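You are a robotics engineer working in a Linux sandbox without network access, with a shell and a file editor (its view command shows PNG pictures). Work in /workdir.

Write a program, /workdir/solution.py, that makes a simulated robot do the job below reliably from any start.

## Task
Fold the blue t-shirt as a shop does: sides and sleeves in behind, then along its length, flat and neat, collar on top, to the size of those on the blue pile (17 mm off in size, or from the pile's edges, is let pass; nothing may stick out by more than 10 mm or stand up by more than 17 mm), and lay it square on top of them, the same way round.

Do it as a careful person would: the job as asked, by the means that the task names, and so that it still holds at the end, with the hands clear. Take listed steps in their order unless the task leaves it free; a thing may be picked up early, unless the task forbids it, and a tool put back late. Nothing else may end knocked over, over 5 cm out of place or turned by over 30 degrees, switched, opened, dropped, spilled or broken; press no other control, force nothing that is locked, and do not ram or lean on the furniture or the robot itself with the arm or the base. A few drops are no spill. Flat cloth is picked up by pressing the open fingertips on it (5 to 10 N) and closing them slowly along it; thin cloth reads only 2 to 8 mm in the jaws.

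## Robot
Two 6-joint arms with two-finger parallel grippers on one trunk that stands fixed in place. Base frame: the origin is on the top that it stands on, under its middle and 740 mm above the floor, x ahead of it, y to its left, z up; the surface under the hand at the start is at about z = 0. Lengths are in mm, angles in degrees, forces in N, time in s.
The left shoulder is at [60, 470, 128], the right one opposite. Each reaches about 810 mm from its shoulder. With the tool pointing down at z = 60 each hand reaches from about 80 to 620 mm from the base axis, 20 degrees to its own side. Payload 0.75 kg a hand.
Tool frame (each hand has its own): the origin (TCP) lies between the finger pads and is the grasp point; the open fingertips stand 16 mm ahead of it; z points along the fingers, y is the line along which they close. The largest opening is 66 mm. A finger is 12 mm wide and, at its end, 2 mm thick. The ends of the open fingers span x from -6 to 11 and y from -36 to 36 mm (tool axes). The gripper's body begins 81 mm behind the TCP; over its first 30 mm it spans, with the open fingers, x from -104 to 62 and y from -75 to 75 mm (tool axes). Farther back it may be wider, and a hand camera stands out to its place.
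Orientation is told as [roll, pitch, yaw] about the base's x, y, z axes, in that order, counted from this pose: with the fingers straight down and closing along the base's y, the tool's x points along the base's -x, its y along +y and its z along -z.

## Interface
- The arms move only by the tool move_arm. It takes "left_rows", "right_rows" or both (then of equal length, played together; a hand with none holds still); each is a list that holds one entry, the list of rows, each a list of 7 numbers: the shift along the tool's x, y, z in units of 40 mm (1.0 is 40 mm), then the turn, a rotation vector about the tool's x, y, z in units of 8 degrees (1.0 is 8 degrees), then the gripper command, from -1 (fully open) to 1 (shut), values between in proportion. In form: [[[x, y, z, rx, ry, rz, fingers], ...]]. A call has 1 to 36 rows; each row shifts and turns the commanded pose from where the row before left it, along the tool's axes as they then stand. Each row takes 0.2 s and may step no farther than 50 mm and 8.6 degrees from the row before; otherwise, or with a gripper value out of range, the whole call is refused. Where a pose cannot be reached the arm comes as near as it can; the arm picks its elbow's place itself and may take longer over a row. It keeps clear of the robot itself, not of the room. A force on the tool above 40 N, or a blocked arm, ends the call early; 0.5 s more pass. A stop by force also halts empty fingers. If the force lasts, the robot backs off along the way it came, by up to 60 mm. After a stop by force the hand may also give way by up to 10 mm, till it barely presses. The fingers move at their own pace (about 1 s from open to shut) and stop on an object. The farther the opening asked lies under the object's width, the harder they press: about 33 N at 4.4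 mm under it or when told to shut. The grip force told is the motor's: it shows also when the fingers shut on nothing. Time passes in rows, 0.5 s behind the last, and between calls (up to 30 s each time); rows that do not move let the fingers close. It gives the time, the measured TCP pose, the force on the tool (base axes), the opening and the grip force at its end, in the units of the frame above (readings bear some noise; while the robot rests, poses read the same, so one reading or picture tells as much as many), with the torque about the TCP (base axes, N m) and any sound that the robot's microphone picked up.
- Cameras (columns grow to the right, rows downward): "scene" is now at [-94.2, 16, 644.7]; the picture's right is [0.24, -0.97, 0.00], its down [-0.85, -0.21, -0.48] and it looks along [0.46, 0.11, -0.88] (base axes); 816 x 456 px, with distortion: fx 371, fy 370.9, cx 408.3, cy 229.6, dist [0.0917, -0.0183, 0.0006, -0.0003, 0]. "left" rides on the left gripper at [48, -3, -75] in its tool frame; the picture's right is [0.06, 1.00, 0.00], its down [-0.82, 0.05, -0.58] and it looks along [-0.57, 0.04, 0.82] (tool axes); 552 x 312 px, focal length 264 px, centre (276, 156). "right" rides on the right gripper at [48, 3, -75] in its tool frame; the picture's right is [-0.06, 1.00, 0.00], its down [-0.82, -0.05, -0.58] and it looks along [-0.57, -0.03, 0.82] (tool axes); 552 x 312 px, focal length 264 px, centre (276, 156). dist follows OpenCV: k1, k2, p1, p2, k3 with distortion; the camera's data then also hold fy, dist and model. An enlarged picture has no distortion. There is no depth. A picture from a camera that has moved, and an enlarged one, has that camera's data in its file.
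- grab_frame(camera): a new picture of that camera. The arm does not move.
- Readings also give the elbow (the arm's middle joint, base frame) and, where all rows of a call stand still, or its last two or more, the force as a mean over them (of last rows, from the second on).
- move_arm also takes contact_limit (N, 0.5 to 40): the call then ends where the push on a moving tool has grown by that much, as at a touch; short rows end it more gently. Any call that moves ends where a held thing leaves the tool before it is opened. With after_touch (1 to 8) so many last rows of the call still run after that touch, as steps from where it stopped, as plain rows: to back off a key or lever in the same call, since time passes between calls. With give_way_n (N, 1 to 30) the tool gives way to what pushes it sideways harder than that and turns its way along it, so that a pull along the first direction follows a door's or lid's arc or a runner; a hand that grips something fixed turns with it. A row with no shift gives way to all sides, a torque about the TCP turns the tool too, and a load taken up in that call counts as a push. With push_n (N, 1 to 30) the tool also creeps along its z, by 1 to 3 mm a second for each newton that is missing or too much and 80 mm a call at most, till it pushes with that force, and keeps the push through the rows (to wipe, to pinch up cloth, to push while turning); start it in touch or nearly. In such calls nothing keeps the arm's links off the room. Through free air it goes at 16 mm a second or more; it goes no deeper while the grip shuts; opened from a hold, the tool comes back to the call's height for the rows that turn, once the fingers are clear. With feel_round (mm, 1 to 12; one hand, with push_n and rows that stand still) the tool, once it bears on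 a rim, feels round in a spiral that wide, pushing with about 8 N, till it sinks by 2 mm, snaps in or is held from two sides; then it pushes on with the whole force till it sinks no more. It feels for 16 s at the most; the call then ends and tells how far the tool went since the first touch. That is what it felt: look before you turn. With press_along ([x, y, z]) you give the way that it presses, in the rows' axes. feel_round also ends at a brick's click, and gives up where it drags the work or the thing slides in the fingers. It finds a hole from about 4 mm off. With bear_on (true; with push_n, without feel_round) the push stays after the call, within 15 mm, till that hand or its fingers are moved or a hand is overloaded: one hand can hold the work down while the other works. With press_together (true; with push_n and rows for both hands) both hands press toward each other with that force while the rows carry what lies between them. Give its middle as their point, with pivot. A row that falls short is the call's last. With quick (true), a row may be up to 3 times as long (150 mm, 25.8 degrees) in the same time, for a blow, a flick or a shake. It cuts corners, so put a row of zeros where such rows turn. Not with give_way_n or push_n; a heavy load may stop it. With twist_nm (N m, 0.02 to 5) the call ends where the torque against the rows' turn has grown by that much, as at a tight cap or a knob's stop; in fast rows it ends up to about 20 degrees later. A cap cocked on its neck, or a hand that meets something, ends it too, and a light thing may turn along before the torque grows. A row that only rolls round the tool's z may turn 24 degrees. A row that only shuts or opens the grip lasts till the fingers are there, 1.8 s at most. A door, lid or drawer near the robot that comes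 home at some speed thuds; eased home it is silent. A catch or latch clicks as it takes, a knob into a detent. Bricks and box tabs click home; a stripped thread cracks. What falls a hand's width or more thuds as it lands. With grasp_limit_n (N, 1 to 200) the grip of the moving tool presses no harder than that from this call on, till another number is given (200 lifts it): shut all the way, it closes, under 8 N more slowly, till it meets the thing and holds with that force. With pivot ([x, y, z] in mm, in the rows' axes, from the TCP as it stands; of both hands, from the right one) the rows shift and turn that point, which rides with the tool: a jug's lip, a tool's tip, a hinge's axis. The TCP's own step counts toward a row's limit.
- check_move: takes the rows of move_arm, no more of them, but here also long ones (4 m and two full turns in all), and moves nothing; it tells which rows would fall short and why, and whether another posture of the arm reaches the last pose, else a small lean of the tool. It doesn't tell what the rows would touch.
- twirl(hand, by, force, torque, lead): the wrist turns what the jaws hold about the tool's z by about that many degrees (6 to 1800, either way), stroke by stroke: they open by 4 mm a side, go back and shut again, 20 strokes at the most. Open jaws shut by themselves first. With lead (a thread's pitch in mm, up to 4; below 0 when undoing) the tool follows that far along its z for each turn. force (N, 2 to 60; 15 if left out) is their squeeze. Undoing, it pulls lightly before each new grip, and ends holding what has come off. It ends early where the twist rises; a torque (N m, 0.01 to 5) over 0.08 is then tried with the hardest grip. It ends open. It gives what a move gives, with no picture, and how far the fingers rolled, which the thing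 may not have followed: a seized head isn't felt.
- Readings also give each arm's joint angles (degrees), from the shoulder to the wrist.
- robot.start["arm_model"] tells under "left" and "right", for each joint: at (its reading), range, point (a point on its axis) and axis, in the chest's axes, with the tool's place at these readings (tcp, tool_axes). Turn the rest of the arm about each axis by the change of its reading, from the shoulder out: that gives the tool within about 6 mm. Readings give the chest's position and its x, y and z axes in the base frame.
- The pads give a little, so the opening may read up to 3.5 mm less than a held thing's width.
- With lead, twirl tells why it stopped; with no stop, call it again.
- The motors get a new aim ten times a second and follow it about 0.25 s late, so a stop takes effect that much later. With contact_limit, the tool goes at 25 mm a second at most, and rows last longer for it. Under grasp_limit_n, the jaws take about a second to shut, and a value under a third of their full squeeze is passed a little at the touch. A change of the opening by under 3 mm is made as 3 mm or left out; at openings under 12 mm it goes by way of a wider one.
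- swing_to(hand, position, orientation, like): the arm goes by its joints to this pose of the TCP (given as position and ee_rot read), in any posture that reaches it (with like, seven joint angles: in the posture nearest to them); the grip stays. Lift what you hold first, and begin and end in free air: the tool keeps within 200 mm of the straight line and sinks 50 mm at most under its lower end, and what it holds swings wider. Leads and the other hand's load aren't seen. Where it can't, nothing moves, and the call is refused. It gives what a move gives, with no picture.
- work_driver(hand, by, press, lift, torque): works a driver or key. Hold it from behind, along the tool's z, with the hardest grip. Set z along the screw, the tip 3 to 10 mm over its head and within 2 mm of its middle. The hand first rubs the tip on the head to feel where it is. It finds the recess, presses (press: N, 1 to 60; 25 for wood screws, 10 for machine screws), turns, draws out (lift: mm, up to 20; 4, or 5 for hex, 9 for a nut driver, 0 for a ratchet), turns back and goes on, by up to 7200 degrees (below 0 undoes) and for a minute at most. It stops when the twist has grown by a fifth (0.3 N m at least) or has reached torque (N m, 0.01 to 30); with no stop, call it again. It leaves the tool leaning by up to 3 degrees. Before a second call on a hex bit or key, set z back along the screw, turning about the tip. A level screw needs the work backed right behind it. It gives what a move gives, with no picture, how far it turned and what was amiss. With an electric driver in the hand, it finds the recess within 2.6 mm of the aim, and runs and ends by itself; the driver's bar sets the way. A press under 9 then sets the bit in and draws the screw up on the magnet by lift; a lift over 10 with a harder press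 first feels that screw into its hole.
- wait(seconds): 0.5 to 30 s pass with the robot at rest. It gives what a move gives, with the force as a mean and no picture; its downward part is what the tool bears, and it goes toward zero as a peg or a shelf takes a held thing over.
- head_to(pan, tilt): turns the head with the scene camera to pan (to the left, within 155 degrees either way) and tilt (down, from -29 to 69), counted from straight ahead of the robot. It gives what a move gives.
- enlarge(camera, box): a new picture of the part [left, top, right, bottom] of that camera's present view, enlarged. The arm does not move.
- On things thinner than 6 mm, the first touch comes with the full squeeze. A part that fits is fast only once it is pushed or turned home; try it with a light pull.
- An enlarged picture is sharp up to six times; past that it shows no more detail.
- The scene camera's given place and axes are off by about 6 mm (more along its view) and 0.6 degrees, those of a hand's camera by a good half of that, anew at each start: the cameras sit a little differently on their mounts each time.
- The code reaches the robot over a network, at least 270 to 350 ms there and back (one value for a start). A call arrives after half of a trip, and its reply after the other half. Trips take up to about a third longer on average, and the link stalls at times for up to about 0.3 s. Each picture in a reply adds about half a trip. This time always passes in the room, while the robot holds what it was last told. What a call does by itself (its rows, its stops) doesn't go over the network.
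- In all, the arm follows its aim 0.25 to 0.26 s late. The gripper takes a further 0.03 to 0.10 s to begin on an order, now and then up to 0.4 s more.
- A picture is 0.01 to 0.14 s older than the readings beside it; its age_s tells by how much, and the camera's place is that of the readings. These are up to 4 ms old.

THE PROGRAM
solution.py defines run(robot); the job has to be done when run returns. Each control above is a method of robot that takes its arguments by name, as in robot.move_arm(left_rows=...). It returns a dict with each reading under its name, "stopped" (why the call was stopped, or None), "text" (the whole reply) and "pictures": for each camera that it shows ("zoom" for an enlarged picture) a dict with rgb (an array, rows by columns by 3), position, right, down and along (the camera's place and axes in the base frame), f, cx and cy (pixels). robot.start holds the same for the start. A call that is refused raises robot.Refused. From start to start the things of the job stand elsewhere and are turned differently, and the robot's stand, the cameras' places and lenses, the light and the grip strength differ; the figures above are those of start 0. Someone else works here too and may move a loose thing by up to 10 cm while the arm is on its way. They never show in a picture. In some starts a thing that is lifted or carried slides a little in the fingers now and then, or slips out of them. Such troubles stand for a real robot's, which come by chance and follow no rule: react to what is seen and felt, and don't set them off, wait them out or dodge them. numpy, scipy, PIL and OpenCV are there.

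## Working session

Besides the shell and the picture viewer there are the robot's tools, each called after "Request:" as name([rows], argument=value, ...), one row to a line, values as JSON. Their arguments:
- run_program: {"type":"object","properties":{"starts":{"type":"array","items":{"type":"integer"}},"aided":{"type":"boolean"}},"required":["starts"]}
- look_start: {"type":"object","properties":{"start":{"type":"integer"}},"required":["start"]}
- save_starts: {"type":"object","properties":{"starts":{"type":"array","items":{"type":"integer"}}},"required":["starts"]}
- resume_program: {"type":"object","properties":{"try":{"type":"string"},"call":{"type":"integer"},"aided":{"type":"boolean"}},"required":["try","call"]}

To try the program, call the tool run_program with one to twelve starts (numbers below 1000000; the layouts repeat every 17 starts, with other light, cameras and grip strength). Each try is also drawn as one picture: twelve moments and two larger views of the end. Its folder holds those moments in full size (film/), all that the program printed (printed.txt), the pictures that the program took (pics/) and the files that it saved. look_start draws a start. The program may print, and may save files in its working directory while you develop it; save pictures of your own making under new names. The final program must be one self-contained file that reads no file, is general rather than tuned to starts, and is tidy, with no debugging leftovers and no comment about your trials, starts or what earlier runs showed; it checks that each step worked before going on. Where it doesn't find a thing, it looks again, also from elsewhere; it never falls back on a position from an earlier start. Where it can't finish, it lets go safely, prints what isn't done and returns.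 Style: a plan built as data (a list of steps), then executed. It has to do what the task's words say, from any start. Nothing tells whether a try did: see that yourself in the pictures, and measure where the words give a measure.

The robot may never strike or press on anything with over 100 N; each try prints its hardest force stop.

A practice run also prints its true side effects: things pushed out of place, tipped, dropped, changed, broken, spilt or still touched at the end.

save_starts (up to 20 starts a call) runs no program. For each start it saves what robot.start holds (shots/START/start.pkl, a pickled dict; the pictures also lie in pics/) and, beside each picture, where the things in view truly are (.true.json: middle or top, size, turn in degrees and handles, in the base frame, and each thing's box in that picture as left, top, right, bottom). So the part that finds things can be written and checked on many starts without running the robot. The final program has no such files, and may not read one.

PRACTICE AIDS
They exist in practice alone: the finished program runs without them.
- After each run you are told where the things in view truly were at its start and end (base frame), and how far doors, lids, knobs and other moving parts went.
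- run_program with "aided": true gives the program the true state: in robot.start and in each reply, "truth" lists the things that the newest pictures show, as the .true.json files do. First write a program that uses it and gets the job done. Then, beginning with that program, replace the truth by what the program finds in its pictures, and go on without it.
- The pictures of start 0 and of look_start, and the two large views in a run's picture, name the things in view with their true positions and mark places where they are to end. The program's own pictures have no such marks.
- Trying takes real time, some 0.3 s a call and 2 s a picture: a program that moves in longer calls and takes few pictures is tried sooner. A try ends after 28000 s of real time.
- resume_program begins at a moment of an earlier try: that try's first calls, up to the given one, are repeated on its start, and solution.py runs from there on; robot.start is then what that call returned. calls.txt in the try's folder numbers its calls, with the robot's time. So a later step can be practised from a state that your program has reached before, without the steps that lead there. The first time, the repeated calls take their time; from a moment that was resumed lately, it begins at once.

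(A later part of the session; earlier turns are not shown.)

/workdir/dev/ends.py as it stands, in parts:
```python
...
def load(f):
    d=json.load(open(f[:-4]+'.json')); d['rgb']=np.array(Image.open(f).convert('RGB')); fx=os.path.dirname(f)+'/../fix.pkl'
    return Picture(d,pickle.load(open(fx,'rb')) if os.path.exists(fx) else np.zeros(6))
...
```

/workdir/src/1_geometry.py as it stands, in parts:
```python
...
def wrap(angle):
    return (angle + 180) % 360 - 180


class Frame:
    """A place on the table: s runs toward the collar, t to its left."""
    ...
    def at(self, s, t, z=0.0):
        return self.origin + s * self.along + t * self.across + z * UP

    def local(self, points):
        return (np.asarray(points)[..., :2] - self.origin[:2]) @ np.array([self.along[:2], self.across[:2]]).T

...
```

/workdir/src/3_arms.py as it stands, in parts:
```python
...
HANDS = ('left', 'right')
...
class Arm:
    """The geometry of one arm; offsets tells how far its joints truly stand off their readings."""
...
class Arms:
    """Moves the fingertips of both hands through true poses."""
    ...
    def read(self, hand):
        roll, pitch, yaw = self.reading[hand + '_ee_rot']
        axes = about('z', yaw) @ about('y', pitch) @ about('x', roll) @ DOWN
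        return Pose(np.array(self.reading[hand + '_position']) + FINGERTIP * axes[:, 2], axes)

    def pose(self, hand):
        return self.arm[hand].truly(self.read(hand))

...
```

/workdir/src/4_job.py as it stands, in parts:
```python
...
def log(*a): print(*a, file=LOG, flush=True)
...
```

Request:
resume_program(try="021_start89", call=87, aided=true)

```text
start 89: the program ran to its end; ended at 196 s after 32 calls; force stops 0; side effects: none; picture: runs/022_start89/film.png
truly, at the start (base frame, mm): blue t-shirt middle [276.0, 220.0, 2.0], its own corners (two of the hem, then the upper outer ends) [[2.0, 301.0, 2.0], [112.0, -14.0, 2.0], [467.0, 20.0, 3.0], [301.0, 496.0, 3.0]], the middle of its top edge [467.0, 287.0, 2.0], 100% lying open; folded blue t-shirt middle [192.0, -231.0, 31.0], turned -89.0 degrees; folded blue t-shirt middle [203.0, -239.0, 10.0], turned -92.0 degrees
truly, at the end (base frame, mm): blue t-shirt middle [191.0, -249.0, 65.0], its own corners (two of the hem, then the upper outer ends) [[247.0, -197.0, 43.0], [271.0, -255.0, 75.0], [251.0, -206.0, 75.0], [203.0, -297.0, 61.0]], the middle of its top edge [285.0, -264.0, 65.0], 20% lying open; folded blue t-shirt middle [192.0, -231.0, 31.0], turned -89.0 degrees; folded blue t-shirt middle [203.0, -239.0, 10.0], turned -92.0 degrees
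top 106.0
```

```bash
cd /workdir; ls runs/022_start89/pics/*.png | xargs -n1 basename | tr '\n' ' '; cat dev/sheet.py; python3 - <<'EOF'
import glob,numpy as np
from PIL import Image
fs=sorted(glob.glob('/workdir/runs/022_start89/pics/*.png'))
fs=[f for f in fs if 'left' in f or 'zoom' in f or 'right' in f][-13:]
ims=[np.array(Image.open(f).convert('RGB').resize((480,270))) for f in fs]
while len(ims)%4: ims.append(ims[0]*0)
Image.fromarray(np.vstack([np.hstack(ims[i:i+4]) for i in range(0,len(ims),4)])).save('/tmp/t.png')
EOF
```

```text
111_zoom.png 112_scene.png 116_left.png 117_zoom.png 119_left.png 124_scene.png 126_left.png 127_zoom.png 130_left.png 131_zoom.png 135_left.png 136_zoom.png 138_left.png 141_left.png 143_zoom.png 144_scene.png 146_right.png import sys,glob,os
from PIL import Image, ImageDraw
def sheet(files,out,cols=3,w=560):
    ims=[Image.open(f).convert('RGB') for f in files]
    ims=[im.resize((w,int(im.height*w/im.width)),Image.LANCZOS) for im in ims]
    h=max(im.height for im in ims); rows=(len(ims)+cols-1)//cols
    W=Image.new('RGB',(w*cols,h*rows))
    for j,(im,f) in enumerate(zip(ims,files)):
        ImageDraw.Draw(im).text((3,3),'/'.join(f.split('/')[-3:]).replace('/pics','').replace('runs/',''),fill=(255,255,0))
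        W.paste(im,(w*(j%cols),h*(j//cols)))
    W.save(out)
if __name__=='__main__':
    sheet(sys.argv[4:],sys.argv[1],int(sys.argv[2]),int(sys.argv[3]))
```

View /tmp/t.png

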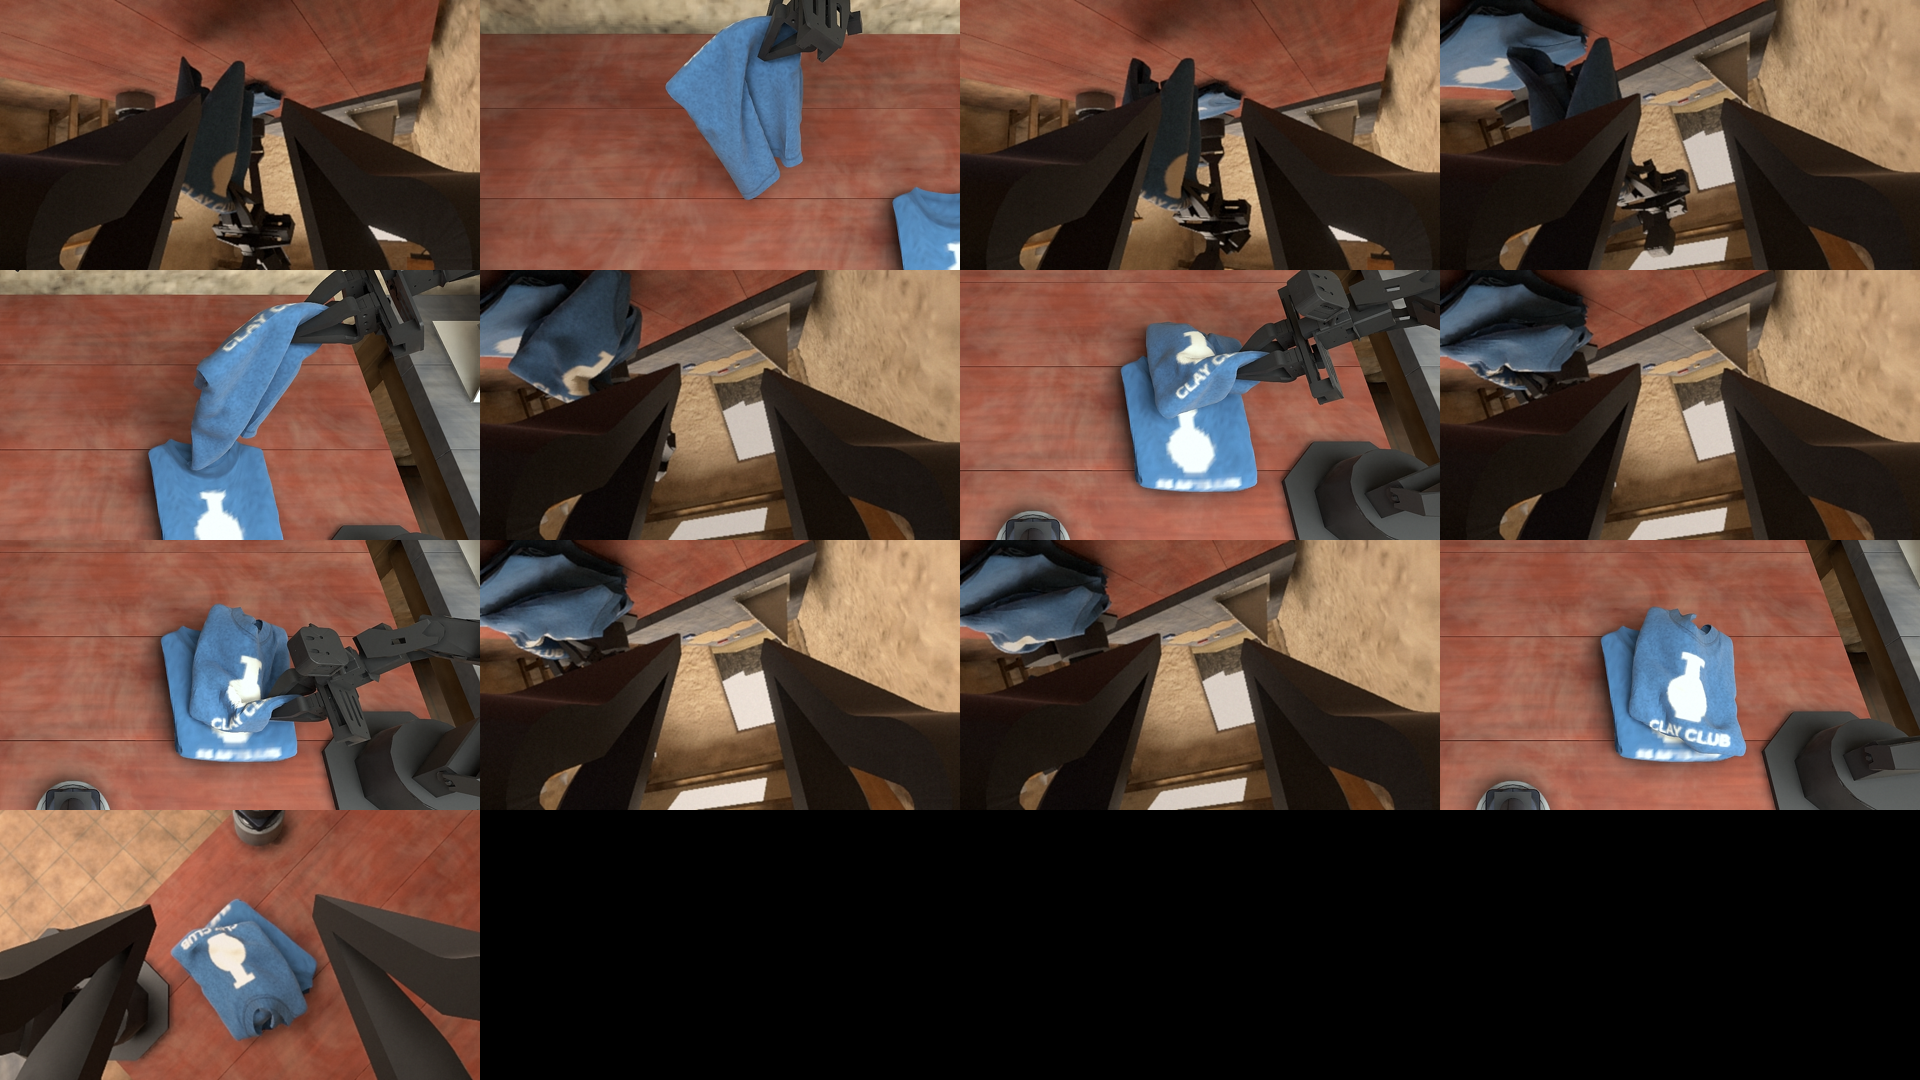

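```bash
cd /workdir; for s in 82 85 71 84 75 87; do echo == $s; grep -E "^short" runs/021_start$s/log.txt; done; cat > dev/laypath.py <<'EOF'
"""laypath.py run starts: true hand places (pile frame, above its top) against neck / hem at each late picture"""
import sys,pickle,re,numpy as np
exec(open('/workdir/src/1_geometry.py').read()); exec(open('/workdir/src/3_arms.py').read())
for s in sys.argv[2:]:
    d=f'/workdir/runs/{sys.argv[1]}_start{s}'; raw=pickle.load(open(d+'/raw.pkl','rb')); T=[r[3]['truth'] for r in raw if len(r[3].get('truth',[]))>2][-1]
    v=re.findall(r'\[[^\]]*\]',[l for l in open(d+'/log.txt') if l.startswith('tune')][0]); arm={h:Arm(h,np.array(eval(v[1+i]))) for i,h in enumerate(HANDS)}
    P=max([t for t in T if t['name'].startswith('folded')],key=lambda t:t['centre'][2]); F=Frame(P['centre'],P['yaw']+90); last=''; on=False; out=[]
    for name,tag,kw,r in raw:
        if name=='move_arm' and tag not in('arrive','park','overhead'): last=tag
        if name=='move_arm': m=r
        on|=last=='carry'; t=[t for t in r.get('truth',[]) if t['name']=='blue t-shirt']
        if on and t and name in('enlarge','grab_frame') and last in('carry','lay','lay2','drag') and (not out or not out[-1].startswith(last+' ')):
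            A=Arms.__new__(Arms); A.reading=m; A.arm=arm; t=t[0]; hs=''
            for h in HANDS: p=A.pose(h).tip; hs+=' %s%+d%+d/%d'%(h[0],*F.local(p),p[2]-42)
            out.append(f"{last}{hs} n%+d%+d/%d h%+d%+d"%(*F.local(np.array(t['neck'])),t['neck'][2]-42,*F.local(np.array(t['own_corners']))[:2].mean(0)))
    print(s,' | '.join(out))
EOF
python3 dev/laypath.py 021 82 85 71 84 75 77 87 89 86 80 73 83
```

```text
== 82
short 42 start 124 aside 8 C [84.6, -179.2, 0.0] -0.42404113256779397 free 176.8779580067183
== 85
short 44 start 124 aside 8 C [125.2, -207.1, 0.0] 18.528121469919 free 177.37784478149806
== 71
short 40 start 124 aside 8 C [104.5, -231.8, 0.0] -4.022549652268111 free 176.87097939049715
== 84
short 110 start 124 aside 8 C [74.9, -217.9, 0.0] 18.77146323477814 free 176.10927743289443
== 75
short 0 start 124 aside 8 C [252.1, -197.8, 0.0] 8.541760612760953 free 172.26217111824775
== 87
short 0 start 124 aside 8 C [193.0, -233.2, 0.0] 7.781699769348535 free 172.04040093407326
82 carry l+116+48/200 r+119-18/204 n+131-6/34 h+109-9 | lay l-22+38/35 r-22-29/35 n+121+2/-22 h+92-6 | drag l+231+627/171 r-62-29/20 n+101-7/1 h+61-12
85 carry l+115+48/203 r+114-16/200 n+132+27/25 h+99+0 | lay l-24+41/35 r-26-24/37 n+126+9/-29 h+94-12 | drag l+397+552/174 r-67-23/20 n+113-9/0 h+76-20
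71 carry l+118+43/194 r+118-24/201 n+146-25/22 h+96-18 | lay l-21+38/36 r-23-28/35 n+121-15/-22 h+75-18 | drag l+187+686/172 r-63-28/21 n+107-39/1 h+47-33
84 carry l+130+46/202 r+126-20/201 n+135+26/45 h+109+6 | lay l+57+40/84 r+55-25/83 n+143+35/-24 h+112+0 | drag l+432+559/164 r-54-31/19 n+98-7/23 h+98-13
75 carry l+128+50/199 r+125-25/196 n+126+14/44 h+110+10 | lay l-52+41/22 r-51-37/21 n+91-9/1 h+51+3
77 carry l+115+48/195 r+121-25/199 n+132+17/39 h+102-9 | lay l-56+44/19 r-57-35/21 n+96+2/1 h+63-11
87 carry l+136+54/197 r+134-26/198 n+140-12/39 h+108+9 | lay l-40+45/21 r-46-37/18 n+91-11/2 h+64+7
89 carry l+122+57/191 r+126-19/198 n+124+7/36 h+105+1 | lay l-49+47/22 r-50-31/21 n+91+6/1 h+51+1
86 carry l+122+46/200 r+126-15/201 n+150+30/47 h+89+0 | lay l-54+40/18 r-57-29/19 n+87+25/3 h+55-15
80 carry l+95+104/194 r+95+4/202 n+120+54/33 h+84+27 | lay l-67+74/30 r-67-28/22 n+93+23/16 h+45+24
73 carry l+117+42/194 r+124-14/200 n+128+0/33 h+102-18 | lay l-61+37/21 r-62-26/21 n+93-3/1 h+69-15
83 carry l+136+43/197 r+131-23/205 n+130+16/32 h+99-9 | lay l-49+37/22 r-54-30/21 n+87+10/1 h+38-11
```

```bash
cd /workdir; cat runs/0{18,19,20,21}_start*/log.txt | grep -E "STOP|!!" | sed -E 's/n=[0-9]+ t=[0-9.]+ real=[0-9]+//; s/[0-9.]+/N/g' | cut -c1-220 | sort | uniq -c | sort -rn | head -20; cat runs/0{19,20,21}_start*/log.txt | grep -E "^tune" | awk '{print $2,$3}' | sort -k2 -n | head -8 | tr '\n' ';'; echo;  cat runs/0{19,20,21}_start*/log.txt | grep -E "^shirt" | awk '{print $6,$7}' | sort -n | sed -n '1p;$p'; cat runs/0{19,20,21}_start*/log.txt | grep -E "^pile" | awk '{printf "%.0f %.0f %s %s; ", $6,$7,$8,$9}'; echo; cat runs/02{0,1}_start*/log.txt | grep -E "^story" | tr '\n' ' ' | cut -c1-1500; python3 - <<'EOF'
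import pickle,glob
for d in sorted(glob.glob('/workdir/runs/0[12]*_start*/raw.pkl')):
    raw=pickle.load(open(d,'rb')); T=[[t for t in r[3]['truth'] if t['name'].startswith('folded')] for r in raw if len(r[3].get('truth',[]))>2]
    if not T: continue
    import numpy as np
    k=lambda t:t['centre'][2]
    a,b=sorted(T[0],key=k),sorted(T[-1],key=k)
    mv=[(np.round(np.array(y['centre'])-x['centre'])[:2].tolist(),round(y['yaw']-x['yaw'])) for x,y in zip(a,b)]
    if max(np.abs(m[0]).max() for m in mv)>4: print(d.split('/')[3],mv)
EOF
```

```text
      6    !! stopped in row N (left hand): the held thing left the tool; the commanded pose is now the measured one
      4 close  STOP stopped in row N (left hand): the held thing left the tool; the commanded pose is now the measured one
      3 arrive  STOP stopped in row N (left hand): the force on the tool passed its limit at N N (the readings are from after the stop); the commanded pose is now the measured one
      2 layN  STOP stopped in row N (left hand): the force on the tool passed its limit at N N (the readings are from after the stop); the commanded pose is now the measured one
      2 ease  STOP stopped in row N (left hand): the held thing left the tool; the commanded pose is now the measured one
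      2    !! right hand out of reach, approached as far as the arm can: row N (row N: the arm would meet the robot's body; short by N mm and N degrees)
      1 close  STOP stopped in row N (right hand): the held thing left the tool; the commanded pose is now the measured one
      1 arrive  STOP stopped in row N (left hand): the arm was blocked (hand on something outside); the commanded pose is now the measured one
      1    !! stopped in row N (right hand): the held thing left the tool; the commanded pose is now the measured one
      1    !! right hand out of reach, approached as far as the arm can: row N (row N: the arm can't take that pose from this posture; short by N mm and N degrees)
      1    !! left hand out of reach, approached as far as the arm can: row N (row N: the arm would meet the robot's body; short by N mm and N degrees)
      1    !! left hand out of reach, approached as far as the arm can: row N (row N: the arm can't take that pose from this posture; short by N mm and N degrees)
15 0.847165991902834;14 0.9115610015982951;16 0.9124705882352941;16 0.9178789300797747;16 0.9271123491179202;16 0.9297169811320755;16 0.930073126142596;16 0.9305936073059361;
1.168446092137304 1.1262203940120048
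5.314914754981069 1.0752970250795355
220 179 [54.0, 2.5]; 228 178 [65.2, 2.9]; 220 178 [53.8, 2.4]; 222 181 [54.1, 1.5]; 220 179 [53.6, 1.4]; 222 178 [59.3, 1.4]; 219 180 [53.8, 1.7]; 219 178 [53.6, 2.0]; 221 177 [57.0, 2.3]; 221 178 [55.9, 1.8]; 220 177 [55.7, 2.1]; 221 185 [55.4, -0.8]; 223 179 [58.2, 2.7]; 221 180 [54.8, 2.0]; 222 180 [55.5, 2.4]; 226 177 [64.0, 2.8]; 219 179 [53.8, 1.2]; 220 178 [54.2, 2.6]; 222 180 [53.9, 1.6]; 219 178 [53.4, 1.4]; 219 178 [54.6, 1.5]; 220 180 [53.8, 1.8]; 219 179 [53.9, 2.3]; 224 179 [60.2, 2.6]; 219 179 [54.3, 2.3]; 224 179 [59.3, 2.2]; 221 180 [56.3, 1.9]; 224 179 [59.1, 2.4]; 227 177 [64.4, 2.5]; 221 177 [52.9, 2.1]; 219 182 [54.3, -0.8]; 220 179 [54.0, 1.5]; 220 179 [53.8, 1.5]; 221 178 [57.5, 1.7]; 219 179 [52.9, 1.6]; 222 178 [58.3, 2.2]; 
story ['l3.5/24 r3.1/23'] story ['l7.7/11 r7.3/13'] story ['l3.5/20 r3.5/21'] story ['l6.6/25 r8.4/20'] story ['l4.2/8 r4.2/7'] story ['l8.0/12 r8.7/11'] story ['l4.9/4 r5.1/4'] story ['l8.4/9 r8.6/12'] story ['l3.6/21 r3.6/21'] story ['l6.6/27 r7.3/20'] story ['l3.2/29 r3.0/30'] story ['l6.5/27 r7.8/27'] story ['l3.5/21 r3.1/21'] story ['l6.2/29 r5.9/21'] story ['l2.9/28 r3.0/29'] story ['l7.0/25 r6.8/22'] story ['l3.1/29 r3.1/29'] story ['l6.7/22 r6.7/24'] story ['l3.7/21 r3.7/20'] story ['l7.4/20 r7.1/26'] story ['l3.4/21 r3.3/21'] story ['l6.6/19 r7.2/19'] story ['l5.0/5 r5.0/5'] story ['l8.6/12 r6.9/11'] story ['l4.4/5 r3.6/10'] story ['l7.8/12 r7.0/15'] story ['l3.4/21 r3.1/21'] story ['l6.8/19 r6.8/24'] story ['l3.4/21 r3.4/20'] story ['l6.7/23 r7.0/25'] story ['l3.5/21 r3.6/21'] story ['l6.9/19 r6.6/24'] story ['l3.4/27 r3.1/24'] story ['l5.4/27 r6.5/23'] story ['l3.4/21 r3.4/21'] story ['l6.0/26 r7.8/19'] story ['l3.6/20 r3.1/20'] story ['l7.8/21 r7.3/24'] story ['l3.1/25 r3.1/25']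 story ['l7.0/23 r7.9/23'] story ['l3.4/30 r2.9/30'] story ['l6.4/22 r6.9/23'] story ['l3.3/21 r3.3/21'] story ['l7.3/27 r6.3/24'] story ['l3.4/20 r3.4/21'] story ['l7.0/19 r8.5/19'] story ['l3.6/21 r3.7/20'] story ['l6.5/28 r6.3/28'] 
011_start13 [([-8.0, -4.0], 1), ([-9.0, -4.0], 1)]
011_start16 [([-69.0, -48.0], 0), ([-72.0, -50.0], 1)]
014_start0 [([-4.0, -3.0], 0), ([-8.0, -9.0], 0)]
016_start4 [([-1.0, -6.0], -1), ([-2.0, -12.0], -7)]
017_start17 [([-8.0, -2.0], 0), ([-10.0, -3.0], 1)]
019_start50 [([-9.0, -4.0], 0), ([-24.0, -12.0], 1)]
019_start51 [([-6.0, -3.0], 1), ([-6.0, -3.0], 2)]
020_start67 [([-81.0, -28.0], -11), ([-90.0, -28.0], -11)]
```

```bash
cd /workdir; python3 - <<'EOF'
import pickle
raw=pickle.load(open('/workdir/runs/021_start89/raw.pkl','rb'))
r=[x for x in raw if x[1]=='lay'][0]; print(r[3]['text'][:1500]); print(list(r[3].keys()))
print([x for x in raw if len(x[3].get('truth',[]))>2][-1][3]['truth'])
EOF
tail -22 runs/021_start89/log.txt | cut -c1-200 | head -14; grep -n "time" runs/021_start89/log.txt
```

```text
time_s: 160.8
left_position: [154.5, -171.7, 92.4]
left_ee_rot: [-21.9, -51.2, -80.6]
left_contact_force: [-0.7, -12.0, -1.0]
left_wrist_torque: [0.09, -0.21, 0.16]
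left_gripper_width: 6.5
left_gripper_force: 26.8
left_joint angles: [73.5, 38.2, 0.0, 75.1, 59.7, 32.2, -60.5]
left_elbow: [126.1, 247.1, 326.9]
right_position: [144.0, -278.1, 74.9]
right_ee_rot: [1.9, -33.5, 94.6]
right_contact_force: [5.1, 12.6, 5.2]
right_wrist_torque: [0.26, 0.32, 0.07]
right_gripper_width: 6.3
right_gripper_force: 27.5
right_joint angles: [39.6, -34.1, 0.0, 158.3, 41.8, 45.0, -83.1]
right_elbow: [-31.0, -545.9, 410.0]
left joints allow a turn about the tool's z of: [110.0, -230.0]
right joints allow a turn about the tool's z of: [200.0, -90.0]
chest position: [-0.2, 0.0, 128.0]
chest axes: [[1.0, 0.0, 0.0], [0.0, 1.0, 0.0], [0.0, 0.0, 1.0]]
head pan, tilt: [0.0, 64.0]
['stopped', 'text', 'time_s', 'left_position', 'left_ee_rot', 'left_contact_force', 'left_wrist_torque', 'left_gripper_width', 'left_gripper_force', 'left_joint angles', 'left_elbow', 'right_position', 'right_ee_rot', 'right_contact_force', 'right_wrist_torque', 'right_gripper_width', 'right_gripper_force', 'right_joint angles', 'right_elbow', "left joints allow a turn about the tool's z of", "right joints allow a turn about the tool's z of", 'chest position', 'chest axes', 'head pan, tilt', 'truth']
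[{'name': 'blue t-shirt', 'centre': [139.0, -219.0, 50.0], 'corners': [[54.0, -126.0, 31.0], [47.0, -297.0, 25.0], [243.0, -311.0, 51.0], [249.0, -135.0, 53.0]], 'top_z': 71.0, 'own_corners': [[232.0, -201.0, 51.0], [211.0, -246.0, 50.0], [190.0, -157.0, 55.0], [169.0, -274.0, 53.0]], 'lies_open': 0.26, 'neck': [252.0, -224.0, 43.0]}, {'name': 'folded blue t-shirt', 'centre': [192.0, -231.0, 31.0], 'size': [189.0, 229.0, 21.0], 'yaw': -90.0, 'tilt': 0, 'foot_top_z': [21.0, 42.0]}, {'name': 'folded blue t-shirt', 'centre': [203.0, -239.0, 10.0], 'size': [189.0, 229.0, 21.0], 'yaw': -92.0, 'tilt': 0, 'foot_top_z': [-2.0, 22.0]}]
open n=1 t=169.4 real=2098
   l aim=[142.0, -183.6, 64.8] lag=[-2.0, 1.1, -3.3] F=[-2.4, 4.1, 2.0] w=30.3 gf=0.0 r=[-24.4, -48.9, -80.2] q=[74, 40, 0, 75, 61, 34, -61]
   r aim=[141.7, -263.0, 63.2] lag=[-3.3, -5.6, -6.6] F=[-1.0, 1.8, 3.3] w=30.3 gf=0.0 r=[4.1, -31.0, 95.9] q=[41, -33, 0, 159, 40, 46, -82]
up n=5 t=171.2 real=2122
   l aim=[94.0, -184.6, 114.8] lag=[0.7, 4.4, -26.4] F=[-0.3, -1.4, -5.7] w=30.4 gf=0.0 r=[-40.1, -46.9, -80.1] q=[74, 43, 0, 68, 66, 50, -60]
   r aim=[93.7, -264.0, 113.2] lag=[-4.5, -10.4, -13.4] F=[-0.3, 1.5, -5.0] w=29.8 gf=0.0 r=[8.3, -24.9, 95.7] q=[56, -44, 0, 153, 26, 59, -53]
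park n=16 t=175.2 real=2140
   l aim=[340.0, 440.0, 220.0] lag=[2.7, -0.8, -8.4] F=[-6.1, -0.2, -5.6] w=30.4 gf=0.0 r=[-2.3, -1.7, -86.3] q=[6, -13, 0, 105, 2, 91, -81]
   r aim=[340.0, -440.0, 220.0] lag=[-1.5, 0.3, -7.2] F=[-6.5, -1.0, -5.0] w=29.8 gf=0.0 r=[2.6, 5.0, 91.9] q=[8, -14, 0, 105, -5, 92, -84]
pat n=14 t=180.0 real=2147
   r aim=[102.7, -277.5, 107.0] lag=[-0.0, -7.0, -2.9] F=[0.9, 0.2, 4.1] w=49.6 gf=0.0 r=[-4.7, 3.9, 3.6] q=[72, -26, 0, 137, 2, 75, 68]
pat n=94 t=188.0 real=2203
   r aim=[148.3, -276.6, 77.0] lag=[-4.4, -10.9, -13.5] F=[1.2, 2.0, -6.1] w=49.6 gf=0.2 r=[-5.7, -0.8, 4.7] q=[67, -20, 0, 141, -4, 64, 64]
pat n=94 t=196.1 real=2263
202:time 211.8 real 2310
```

```bash
cd /workdir; for d in runs/02{0,1}_start*; do echo -n "$(basename $d | sed 's/.*start//'): $(grep -o 'top .*' $d/printed.txt); "; done; echo; sed -n 1,40p dev/ends.py | cut -c1-260; cat dev/at.py | cut -c1-260; python3 - <<'EOF'
import pickle,glob,re,numpy as np
exec(open('/workdir/src/1_geometry.py').read())
A=[]
for d in sorted(glob.glob('/workdir/runs/0[12][019]_start*/raw.pkl')):
    L=[l for l in open(d.replace('raw.pkl','log.txt')) if l.startswith('pile')]
    if not L or '/01'+'0' in d or '/011' in d: continue
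    raw=pickle.load(open(d,'rb')); T=[[t for t in r[3]['truth'] if t['name'].startswith('folded')] for r in raw if len(r[3].get('truth',[]))>2][0]
    P=max(T,key=lambda t:t['centre'][2]); F=Frame(P['centre'],P['yaw']+90); l=L[0]
    c,pr=[eval(v) for v in re.findall(r'\[[^\]]*\]',l)]; yaw,ln,w=map(float,l.split(']')[1].split('[')[0].split())
    G=Frame(c,yaw); A.append(np.r_[F.local(np.array(c)),F.local(G.at(pr[0]-ln/2,pr[1])),wrap(yaw-F.yaw)])
A=np.array(A); print(len(A),'centre s t, print s t, yaw'); print(A.mean(0).round(1),A.std(0).round(1),A.min(0).round(1),A.max(0).round(1))
EOF
```

```text
60: top 91.0 86.0; 61: top 83.0 69.0; 62: top 88.0 78.0; 63: top 92.0 85.0; 64: top 88.0 81.0; 65: top 82.0 75.0; 67: top 77.0 71.0; 68: top 85.0 76.0; 69: top 82.0 82.0; 70: top 82.0 69.0; 72: top 80.0 72.0; 74: top 101.0 84.0; 71: top 92.0 79.0; 73: top 86.0 73.0; 75: top 84.0 77.0; 77: top 74.0 67.0; 80: top 81.0 74.0; 82: top 80.0 68.0; 83: top 92.0 79.0; 84: top 92.0 76.0; 85: top 77.0 68.0; 86: top 96.0 94.0; 87: top 79.0 72.0; 89: top 81.0 71.0; 
"""ends.py run idx starts... : top views in the pile's frame; idx = index of zoom picture"""
import sys,glob,json,pickle,numpy as np,cv2,importlib.util,os
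from PIL import Image
exec(open('/workdir/src/1_geometry.py').read()); exec(open('/workdir/src/2_vision.py').read())
PILE=[(136,-213,18),(253,-287,-2),(182,-240,7),(108,-236,-4),(192,-231,1),(168,-257,-24),(214,-211,-16),(250,-201,8),(169,-247,-2),(201,-236,-23),(212,-159,14),(134,-231,-8),(263,-305,-24),(160,-218,18),(89,-184,-2),(246,-283,27),(72,-223,18)]
def load(f):
    d=json.load(open(f[:-4]+'.json')); d['rgb']=np.array(Image.open(f).convert('RGB')); fx=os.path.dirname(f)+'/../fix.pkl'
    return Picture(d,pickle.load(open(fx,'rb')) if os.path.exists(fx) else np.zeros(6))
if __name__=='__main__':
    run,idx=sys.argv[1:3]; ims=[]; cols=int(os.environ.get('COLS',6)); c=float(os.environ.get('CELL',1.05)); far=int(os.environ.get('FAR',230))
    for s in sys.argv[3:]:
        fs=sorted(glob.glob(f'/workdir/runs/{run}_start{s}/pics/*_zoom.png')); P=PILE[int(s.rstrip('t'))%17]; Z=float(os.environ.get('Z',50))
        if s.endswith('t'): P=(190,83,0); Z=13; fs=sorted(glob.glob(f'/workdir/runs/{run}_start{s[:-1]}/pics/*_zoom.png'))
        for i in idx.split(','):
            if not -len(fs)<=int(i)<len(fs): continue
            v=TopView(load(fs[int(i)]),Frame(P[:2],P[2]),(-140,far),(-140,140),Z,c); im=v.rgb.copy()
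            px=lambda s_,t_:(int((t_+140)/c),int((s_+140)/c))
            cv2.rectangle(im,px(-114.5,-94.5),px(114.5,94.5),(255,255,0),1); im=im[::-1,::-1].copy()
            cv2.putText(im,f'{s}:{i}',(4,16),0,.55,(255,255,255),2); ims.append(im)
    while len(ims)%cols: ims.append(ims[0]*0)
    Image.fromarray(np.vstack([np.hstack(ims[i:i+cols]) for i in range(0,len(ims),cols)])).save('/tmp/t.png')
"""at.py run tag kind starts... : raw pictures taken after a tagged move"""
import sys,pickle,glob,os,numpy as np
from PIL import Image,ImageDraw
run,want,kind=sys.argv[1:4]; ims=[]; H=int(os.environ.get('H',330)); cols=int(os.environ.get('COLS',6)); nth=int(os.environ.get('N',-1))
for s in sys.argv[4:]:
    r,s=(s.split(':') if ':' in s else (run,s))
    d=f'/workdir/runs/{r}_start{s}'; raw=pickle.load(open(d+'/raw.pkl','rb')); last=''; got=[]; fs=iter(sorted(glob.glob(f'{d}/pics/*_{kind}.png'))[kind!='zoom':])
    for i,(name,tag,kw,x) in enumerate(raw):
        if name=='move_arm' and tag not in('arrive','park','up'): last=tag
        if (name=='enlarge' and kind=='zoom') or (name=='grab_frame' and kw['camera']==kind):
            f=next(fs)
            if last==want: got.append(f)
    im=Image.open(got[nth]).convert('RGB')
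    if os.environ.get('CROP'): c=[float(v) for v in os.environ['CROP'].split(',')]; im=im.crop([int(c[i]*im.size[i%2]) for i in range(4)])
    im=im.resize((im.size[0]*H//im.size[1],H)); ImageDraw.Draw(im).text((4,4),s,fill=(255,255,0)); ims.append(np.array(im))
w=max(i.shape[1] for i in ims); ims=[np.pad(i,((0,0),(0,w-i.shape[1]),(0,0))) for i in ims]
while len(ims)%cols: ims.append(ims[0]*0)
Image.fromarray(np.vstack([np.hstack(ims[i:i+cols]) for i in range(0,len(ims),cols)])).save('/tmp/t.png')
36 centre s t, print s t, yaw
[ -0.5  -2.9 -55.1  -1.5   0.5] [6.2 2.3 5.9 2.2 0.5] [-11.2  -7.6 -66.8  -6.4  -0.7] [ 11.9   1.8 -44.6   2.6   1.6]
```

```bash
cd /workdir; python3 - <<'EOF'
import pickle,glob,re,numpy as np
exec(open('/workdir/src/1_geometry.py').read())
A=[]
for d in sorted(glob.glob('/workdir/runs/0[12][0189]_start*/raw.pkl')):
    L=[l for l in open(d.replace('raw.pkl','log.txt')) if l.startswith('pile')]
    if not L or '/010' in d or '/011' in d: continue
    raw=pickle.load(open(d,'rb')); TT=[r[3]['truth'] for r in raw if len(r[3].get('truth',[]))>2][0]; T=[t for t in TT if t['name'].startswith('folded')]
    P=max(T,key=lambda t:t['centre'][2]); Q=min(T,key=lambda t:t['centre'][2]); F=Frame(P['centre'],P['yaw']+90); l=L[0]
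    c,pr=[eval(v) for v in re.findall(r'\[[^\]]*\]',l)]; yaw,ln,w=map(float,l.split(']')[1].split('[')[0].split())
    sh=[l for l in open(d.replace('raw.pkl','log.txt')) if l.startswith('shirt')][0]; so=eval(re.findall(r'\[[^\]]*\]',sh)[0]); S=[t for t in TT if t['name']=='blue t-shirt'][0]; hem=np.mean(S['own_corners'][:2],0)
    G=Frame(c,yaw); st=int(d.split('start')[1].split('/')[0]); A.append(np.r_[st%17,st,F.local(np.array(c)),F.local(G.at(pr[0]-ln/2,pr[1])),F.local(np.array(Q['centre'])),(np.array(so)-hem)[:2],P['centre'][2]])
A=np.array(A); np.set_printoptions(suppress=True,linewidth=150); 
for r in A[np.lexsort((A[:,1],A[:,0]))]: print('%2d %2d | c %+3.0f %+3.0f | print %+3.0f %+3.0f | lower %+3.0f %+3.0f | shirt err %+3.0f %+3.0f  z%d'%tuple(r))
EOF
```

```text
 0 51 | c  -9  +2 | print -66  +3 | lower +13  -5 | shirt err  -8  +2  z31
 0 68 | c  -8  +1 | print -64  +2 | lower +13  -5 | shirt err  -8  +1  z31
 0 85 | c  -8  +1 | print -64  +2 | lower +13  -5 | shirt err  -7  +2  z31
 1 35 | c  -1  -5 | print -54  -4 | lower +10 -10 | shirt err  +2  -2  z31
 1 52 | c  -1  -2 | print -53  -1 | lower +10 -10 | shirt err  +4  +1  z31
 1 69 | c  -0  -7 | print -55  -6 | lower +10 -10 | shirt err  +1  -3  z31
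 1 86 | c  +2  -2 | print -51  -1 | lower +10 -10 | shirt err  +5  +0  z31
 2 36 | c  +8  -0 | print -46  +1 | lower +14  -4 | shirt err  +4  +2  z31
 2 53 | c  +8  -3 | print -48  -2 | lower +14  -4 | shirt err  +3  +2  z31
 2 70 | c  +8  -4 | print -48  -3 | lower +14  -4 | shirt err  +4  +0  z31
 2 87 | c +12  -3 | print -45  -2 | lower +14  -4 | shirt err  +6  +0  z31
 3 37 | c  -3  -5 | print -60  -3 | lower +10 -12 | shirt err  -0  -2  z31
 3 71 | c  -4  -4 | print -59  -2 | lower +10 -12 | shirt err  -0  -1  z31
 4 38 | c  +7  -3 | print -49  -1 | lower +11  -8 | shirt err  +6  +1  z31
 4 55 | c  +7  -1 | print -49  +0 | lower +11  -8 | shirt err  +6  +1  z31
 4 72 | c +11  -1 | print -45  +1 | lower +11  -8 | shirt err  +8  +2  z31
 4 89 | c  +5  +0 | print -48  +2 | lower +11  -8 | shirt err  +6  +2  z31
 5 39 | c  +0  -2 | print -52  -0 | lower  +7  -4 | shirt err  +2  -1  z31
 5 56 | c  -2  -4 | print -55  -2 | lower  +7  -4 | shirt err  -2  -2  z31
 5 73 | c  -0  -3 | print -53  -1 | lower  +7  -4 | shirt err  +0  -2  z31
 6 40 | c  -5  -6 | print -59  -4 | lower +10  -9 | shirt err  -0  +0  z31
 6 74 | c  -8  -2 | print -60  +0 | lower +10  -9 | shirt err  -0  +4  z31
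 7 41 | c  +2  -1 | print -53  -0 | lower +14  -3 | shirt err  +0  -0  z31
 7 58 | c  -1  -2 | print -55  -1 | lower +14  -3 | shirt err  +1  -1  z31
 7 75 | c  +3  -5 | print -52  -4 | lower +14  -3 | shirt err  +2  -2  z31
 8 42 | c  +3  -5 | print -53  -3 | lower +11 -10 | shirt err +10  -2  z31
 8 59 | c  +2  -6 | print -52  -4 | lower +11 -10 | shirt err +10  -3  z31
 9 43 | c  -2  -1 | print -55  +1 | lower  +7  -4 | shirt err  -0  +2  z31
 9 60 | c  -1  -1 | print -54  +0 | lower  +7  -4 | shirt err  +0  +0  z31
 9 77 | c  -2  -2 | print -55  -0 | lower  +7  -4 | shirt err  -0  -0  z31
10 44 | c  +4  -3 | print -52  -1 | lower +14  -2 | shirt err  +3  +0  z31
10 61 | c  -0  -3 | print -56  -1 | lower +14  -2 | shirt err  +3  +0  z31
11 45 | c  -9  -5 | print -65  -3 | lower +11 -14 | shirt err  -8  +0  z31
11 62 | c -11  -7 | print -67  -5 | lower +11 -14 | shirt err  -9  -1  z31
12 46 | c  -5  -8 | print -54  -5 | lower  +7  -3 | shirt err  -1  -3  z31
12 63 | c  -8  -4 | print -57  -2 | lower  +7  -3 | shirt err  -0  +0  z31
12 80 | c  -8  -4 | print -57  -2 | lower  +7  -3 | shirt err  -1  -1  z31
13 47 | c  +1  -2 | print -56  -0 | lower +12  -4 | shirt err  +1  +2  z31
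13 64 | c  +1  -2 | print -55  -1 | lower +12  -4 | shirt err  +1  -1  z31
14 48 | c  -4  -1 | print -60  +0 | lower +11 -10 | shirt err  -5  +0  z31
14 65 | c  -6  +0 | print -62  +2 | lower +11 -10 | shirt err  -6  +2  z31
14 82 | c  -4  -3 | print -62  -3 | lower +11 -10 | shirt err  -6  -1  z31
15 49 | c  +6  -8 | print -50  -8 | lower  +8 -11 | shirt err  +8  -1  z31
15 66 | c  +8  -5 | print -47  -6 | lower  +8 -11 | shirt err  +8  +0  z31
15 83 | c  +7  -3 | print -48  -3 | lower  +8 -11 | shirt err  +8  +2  z31
16 50 | c  +2  -3 | print -55  -3 | lower +12  -5 | shirt err  +0  +1  z31
16 67 | c  +1  -3 | print -56  -2 | lower +12  -5 | shirt err  +0  +2  z31
16 84 | c  +4  -4 | print -52  -3 | lower +12  -5 | shirt err  +4  +0  z31
```

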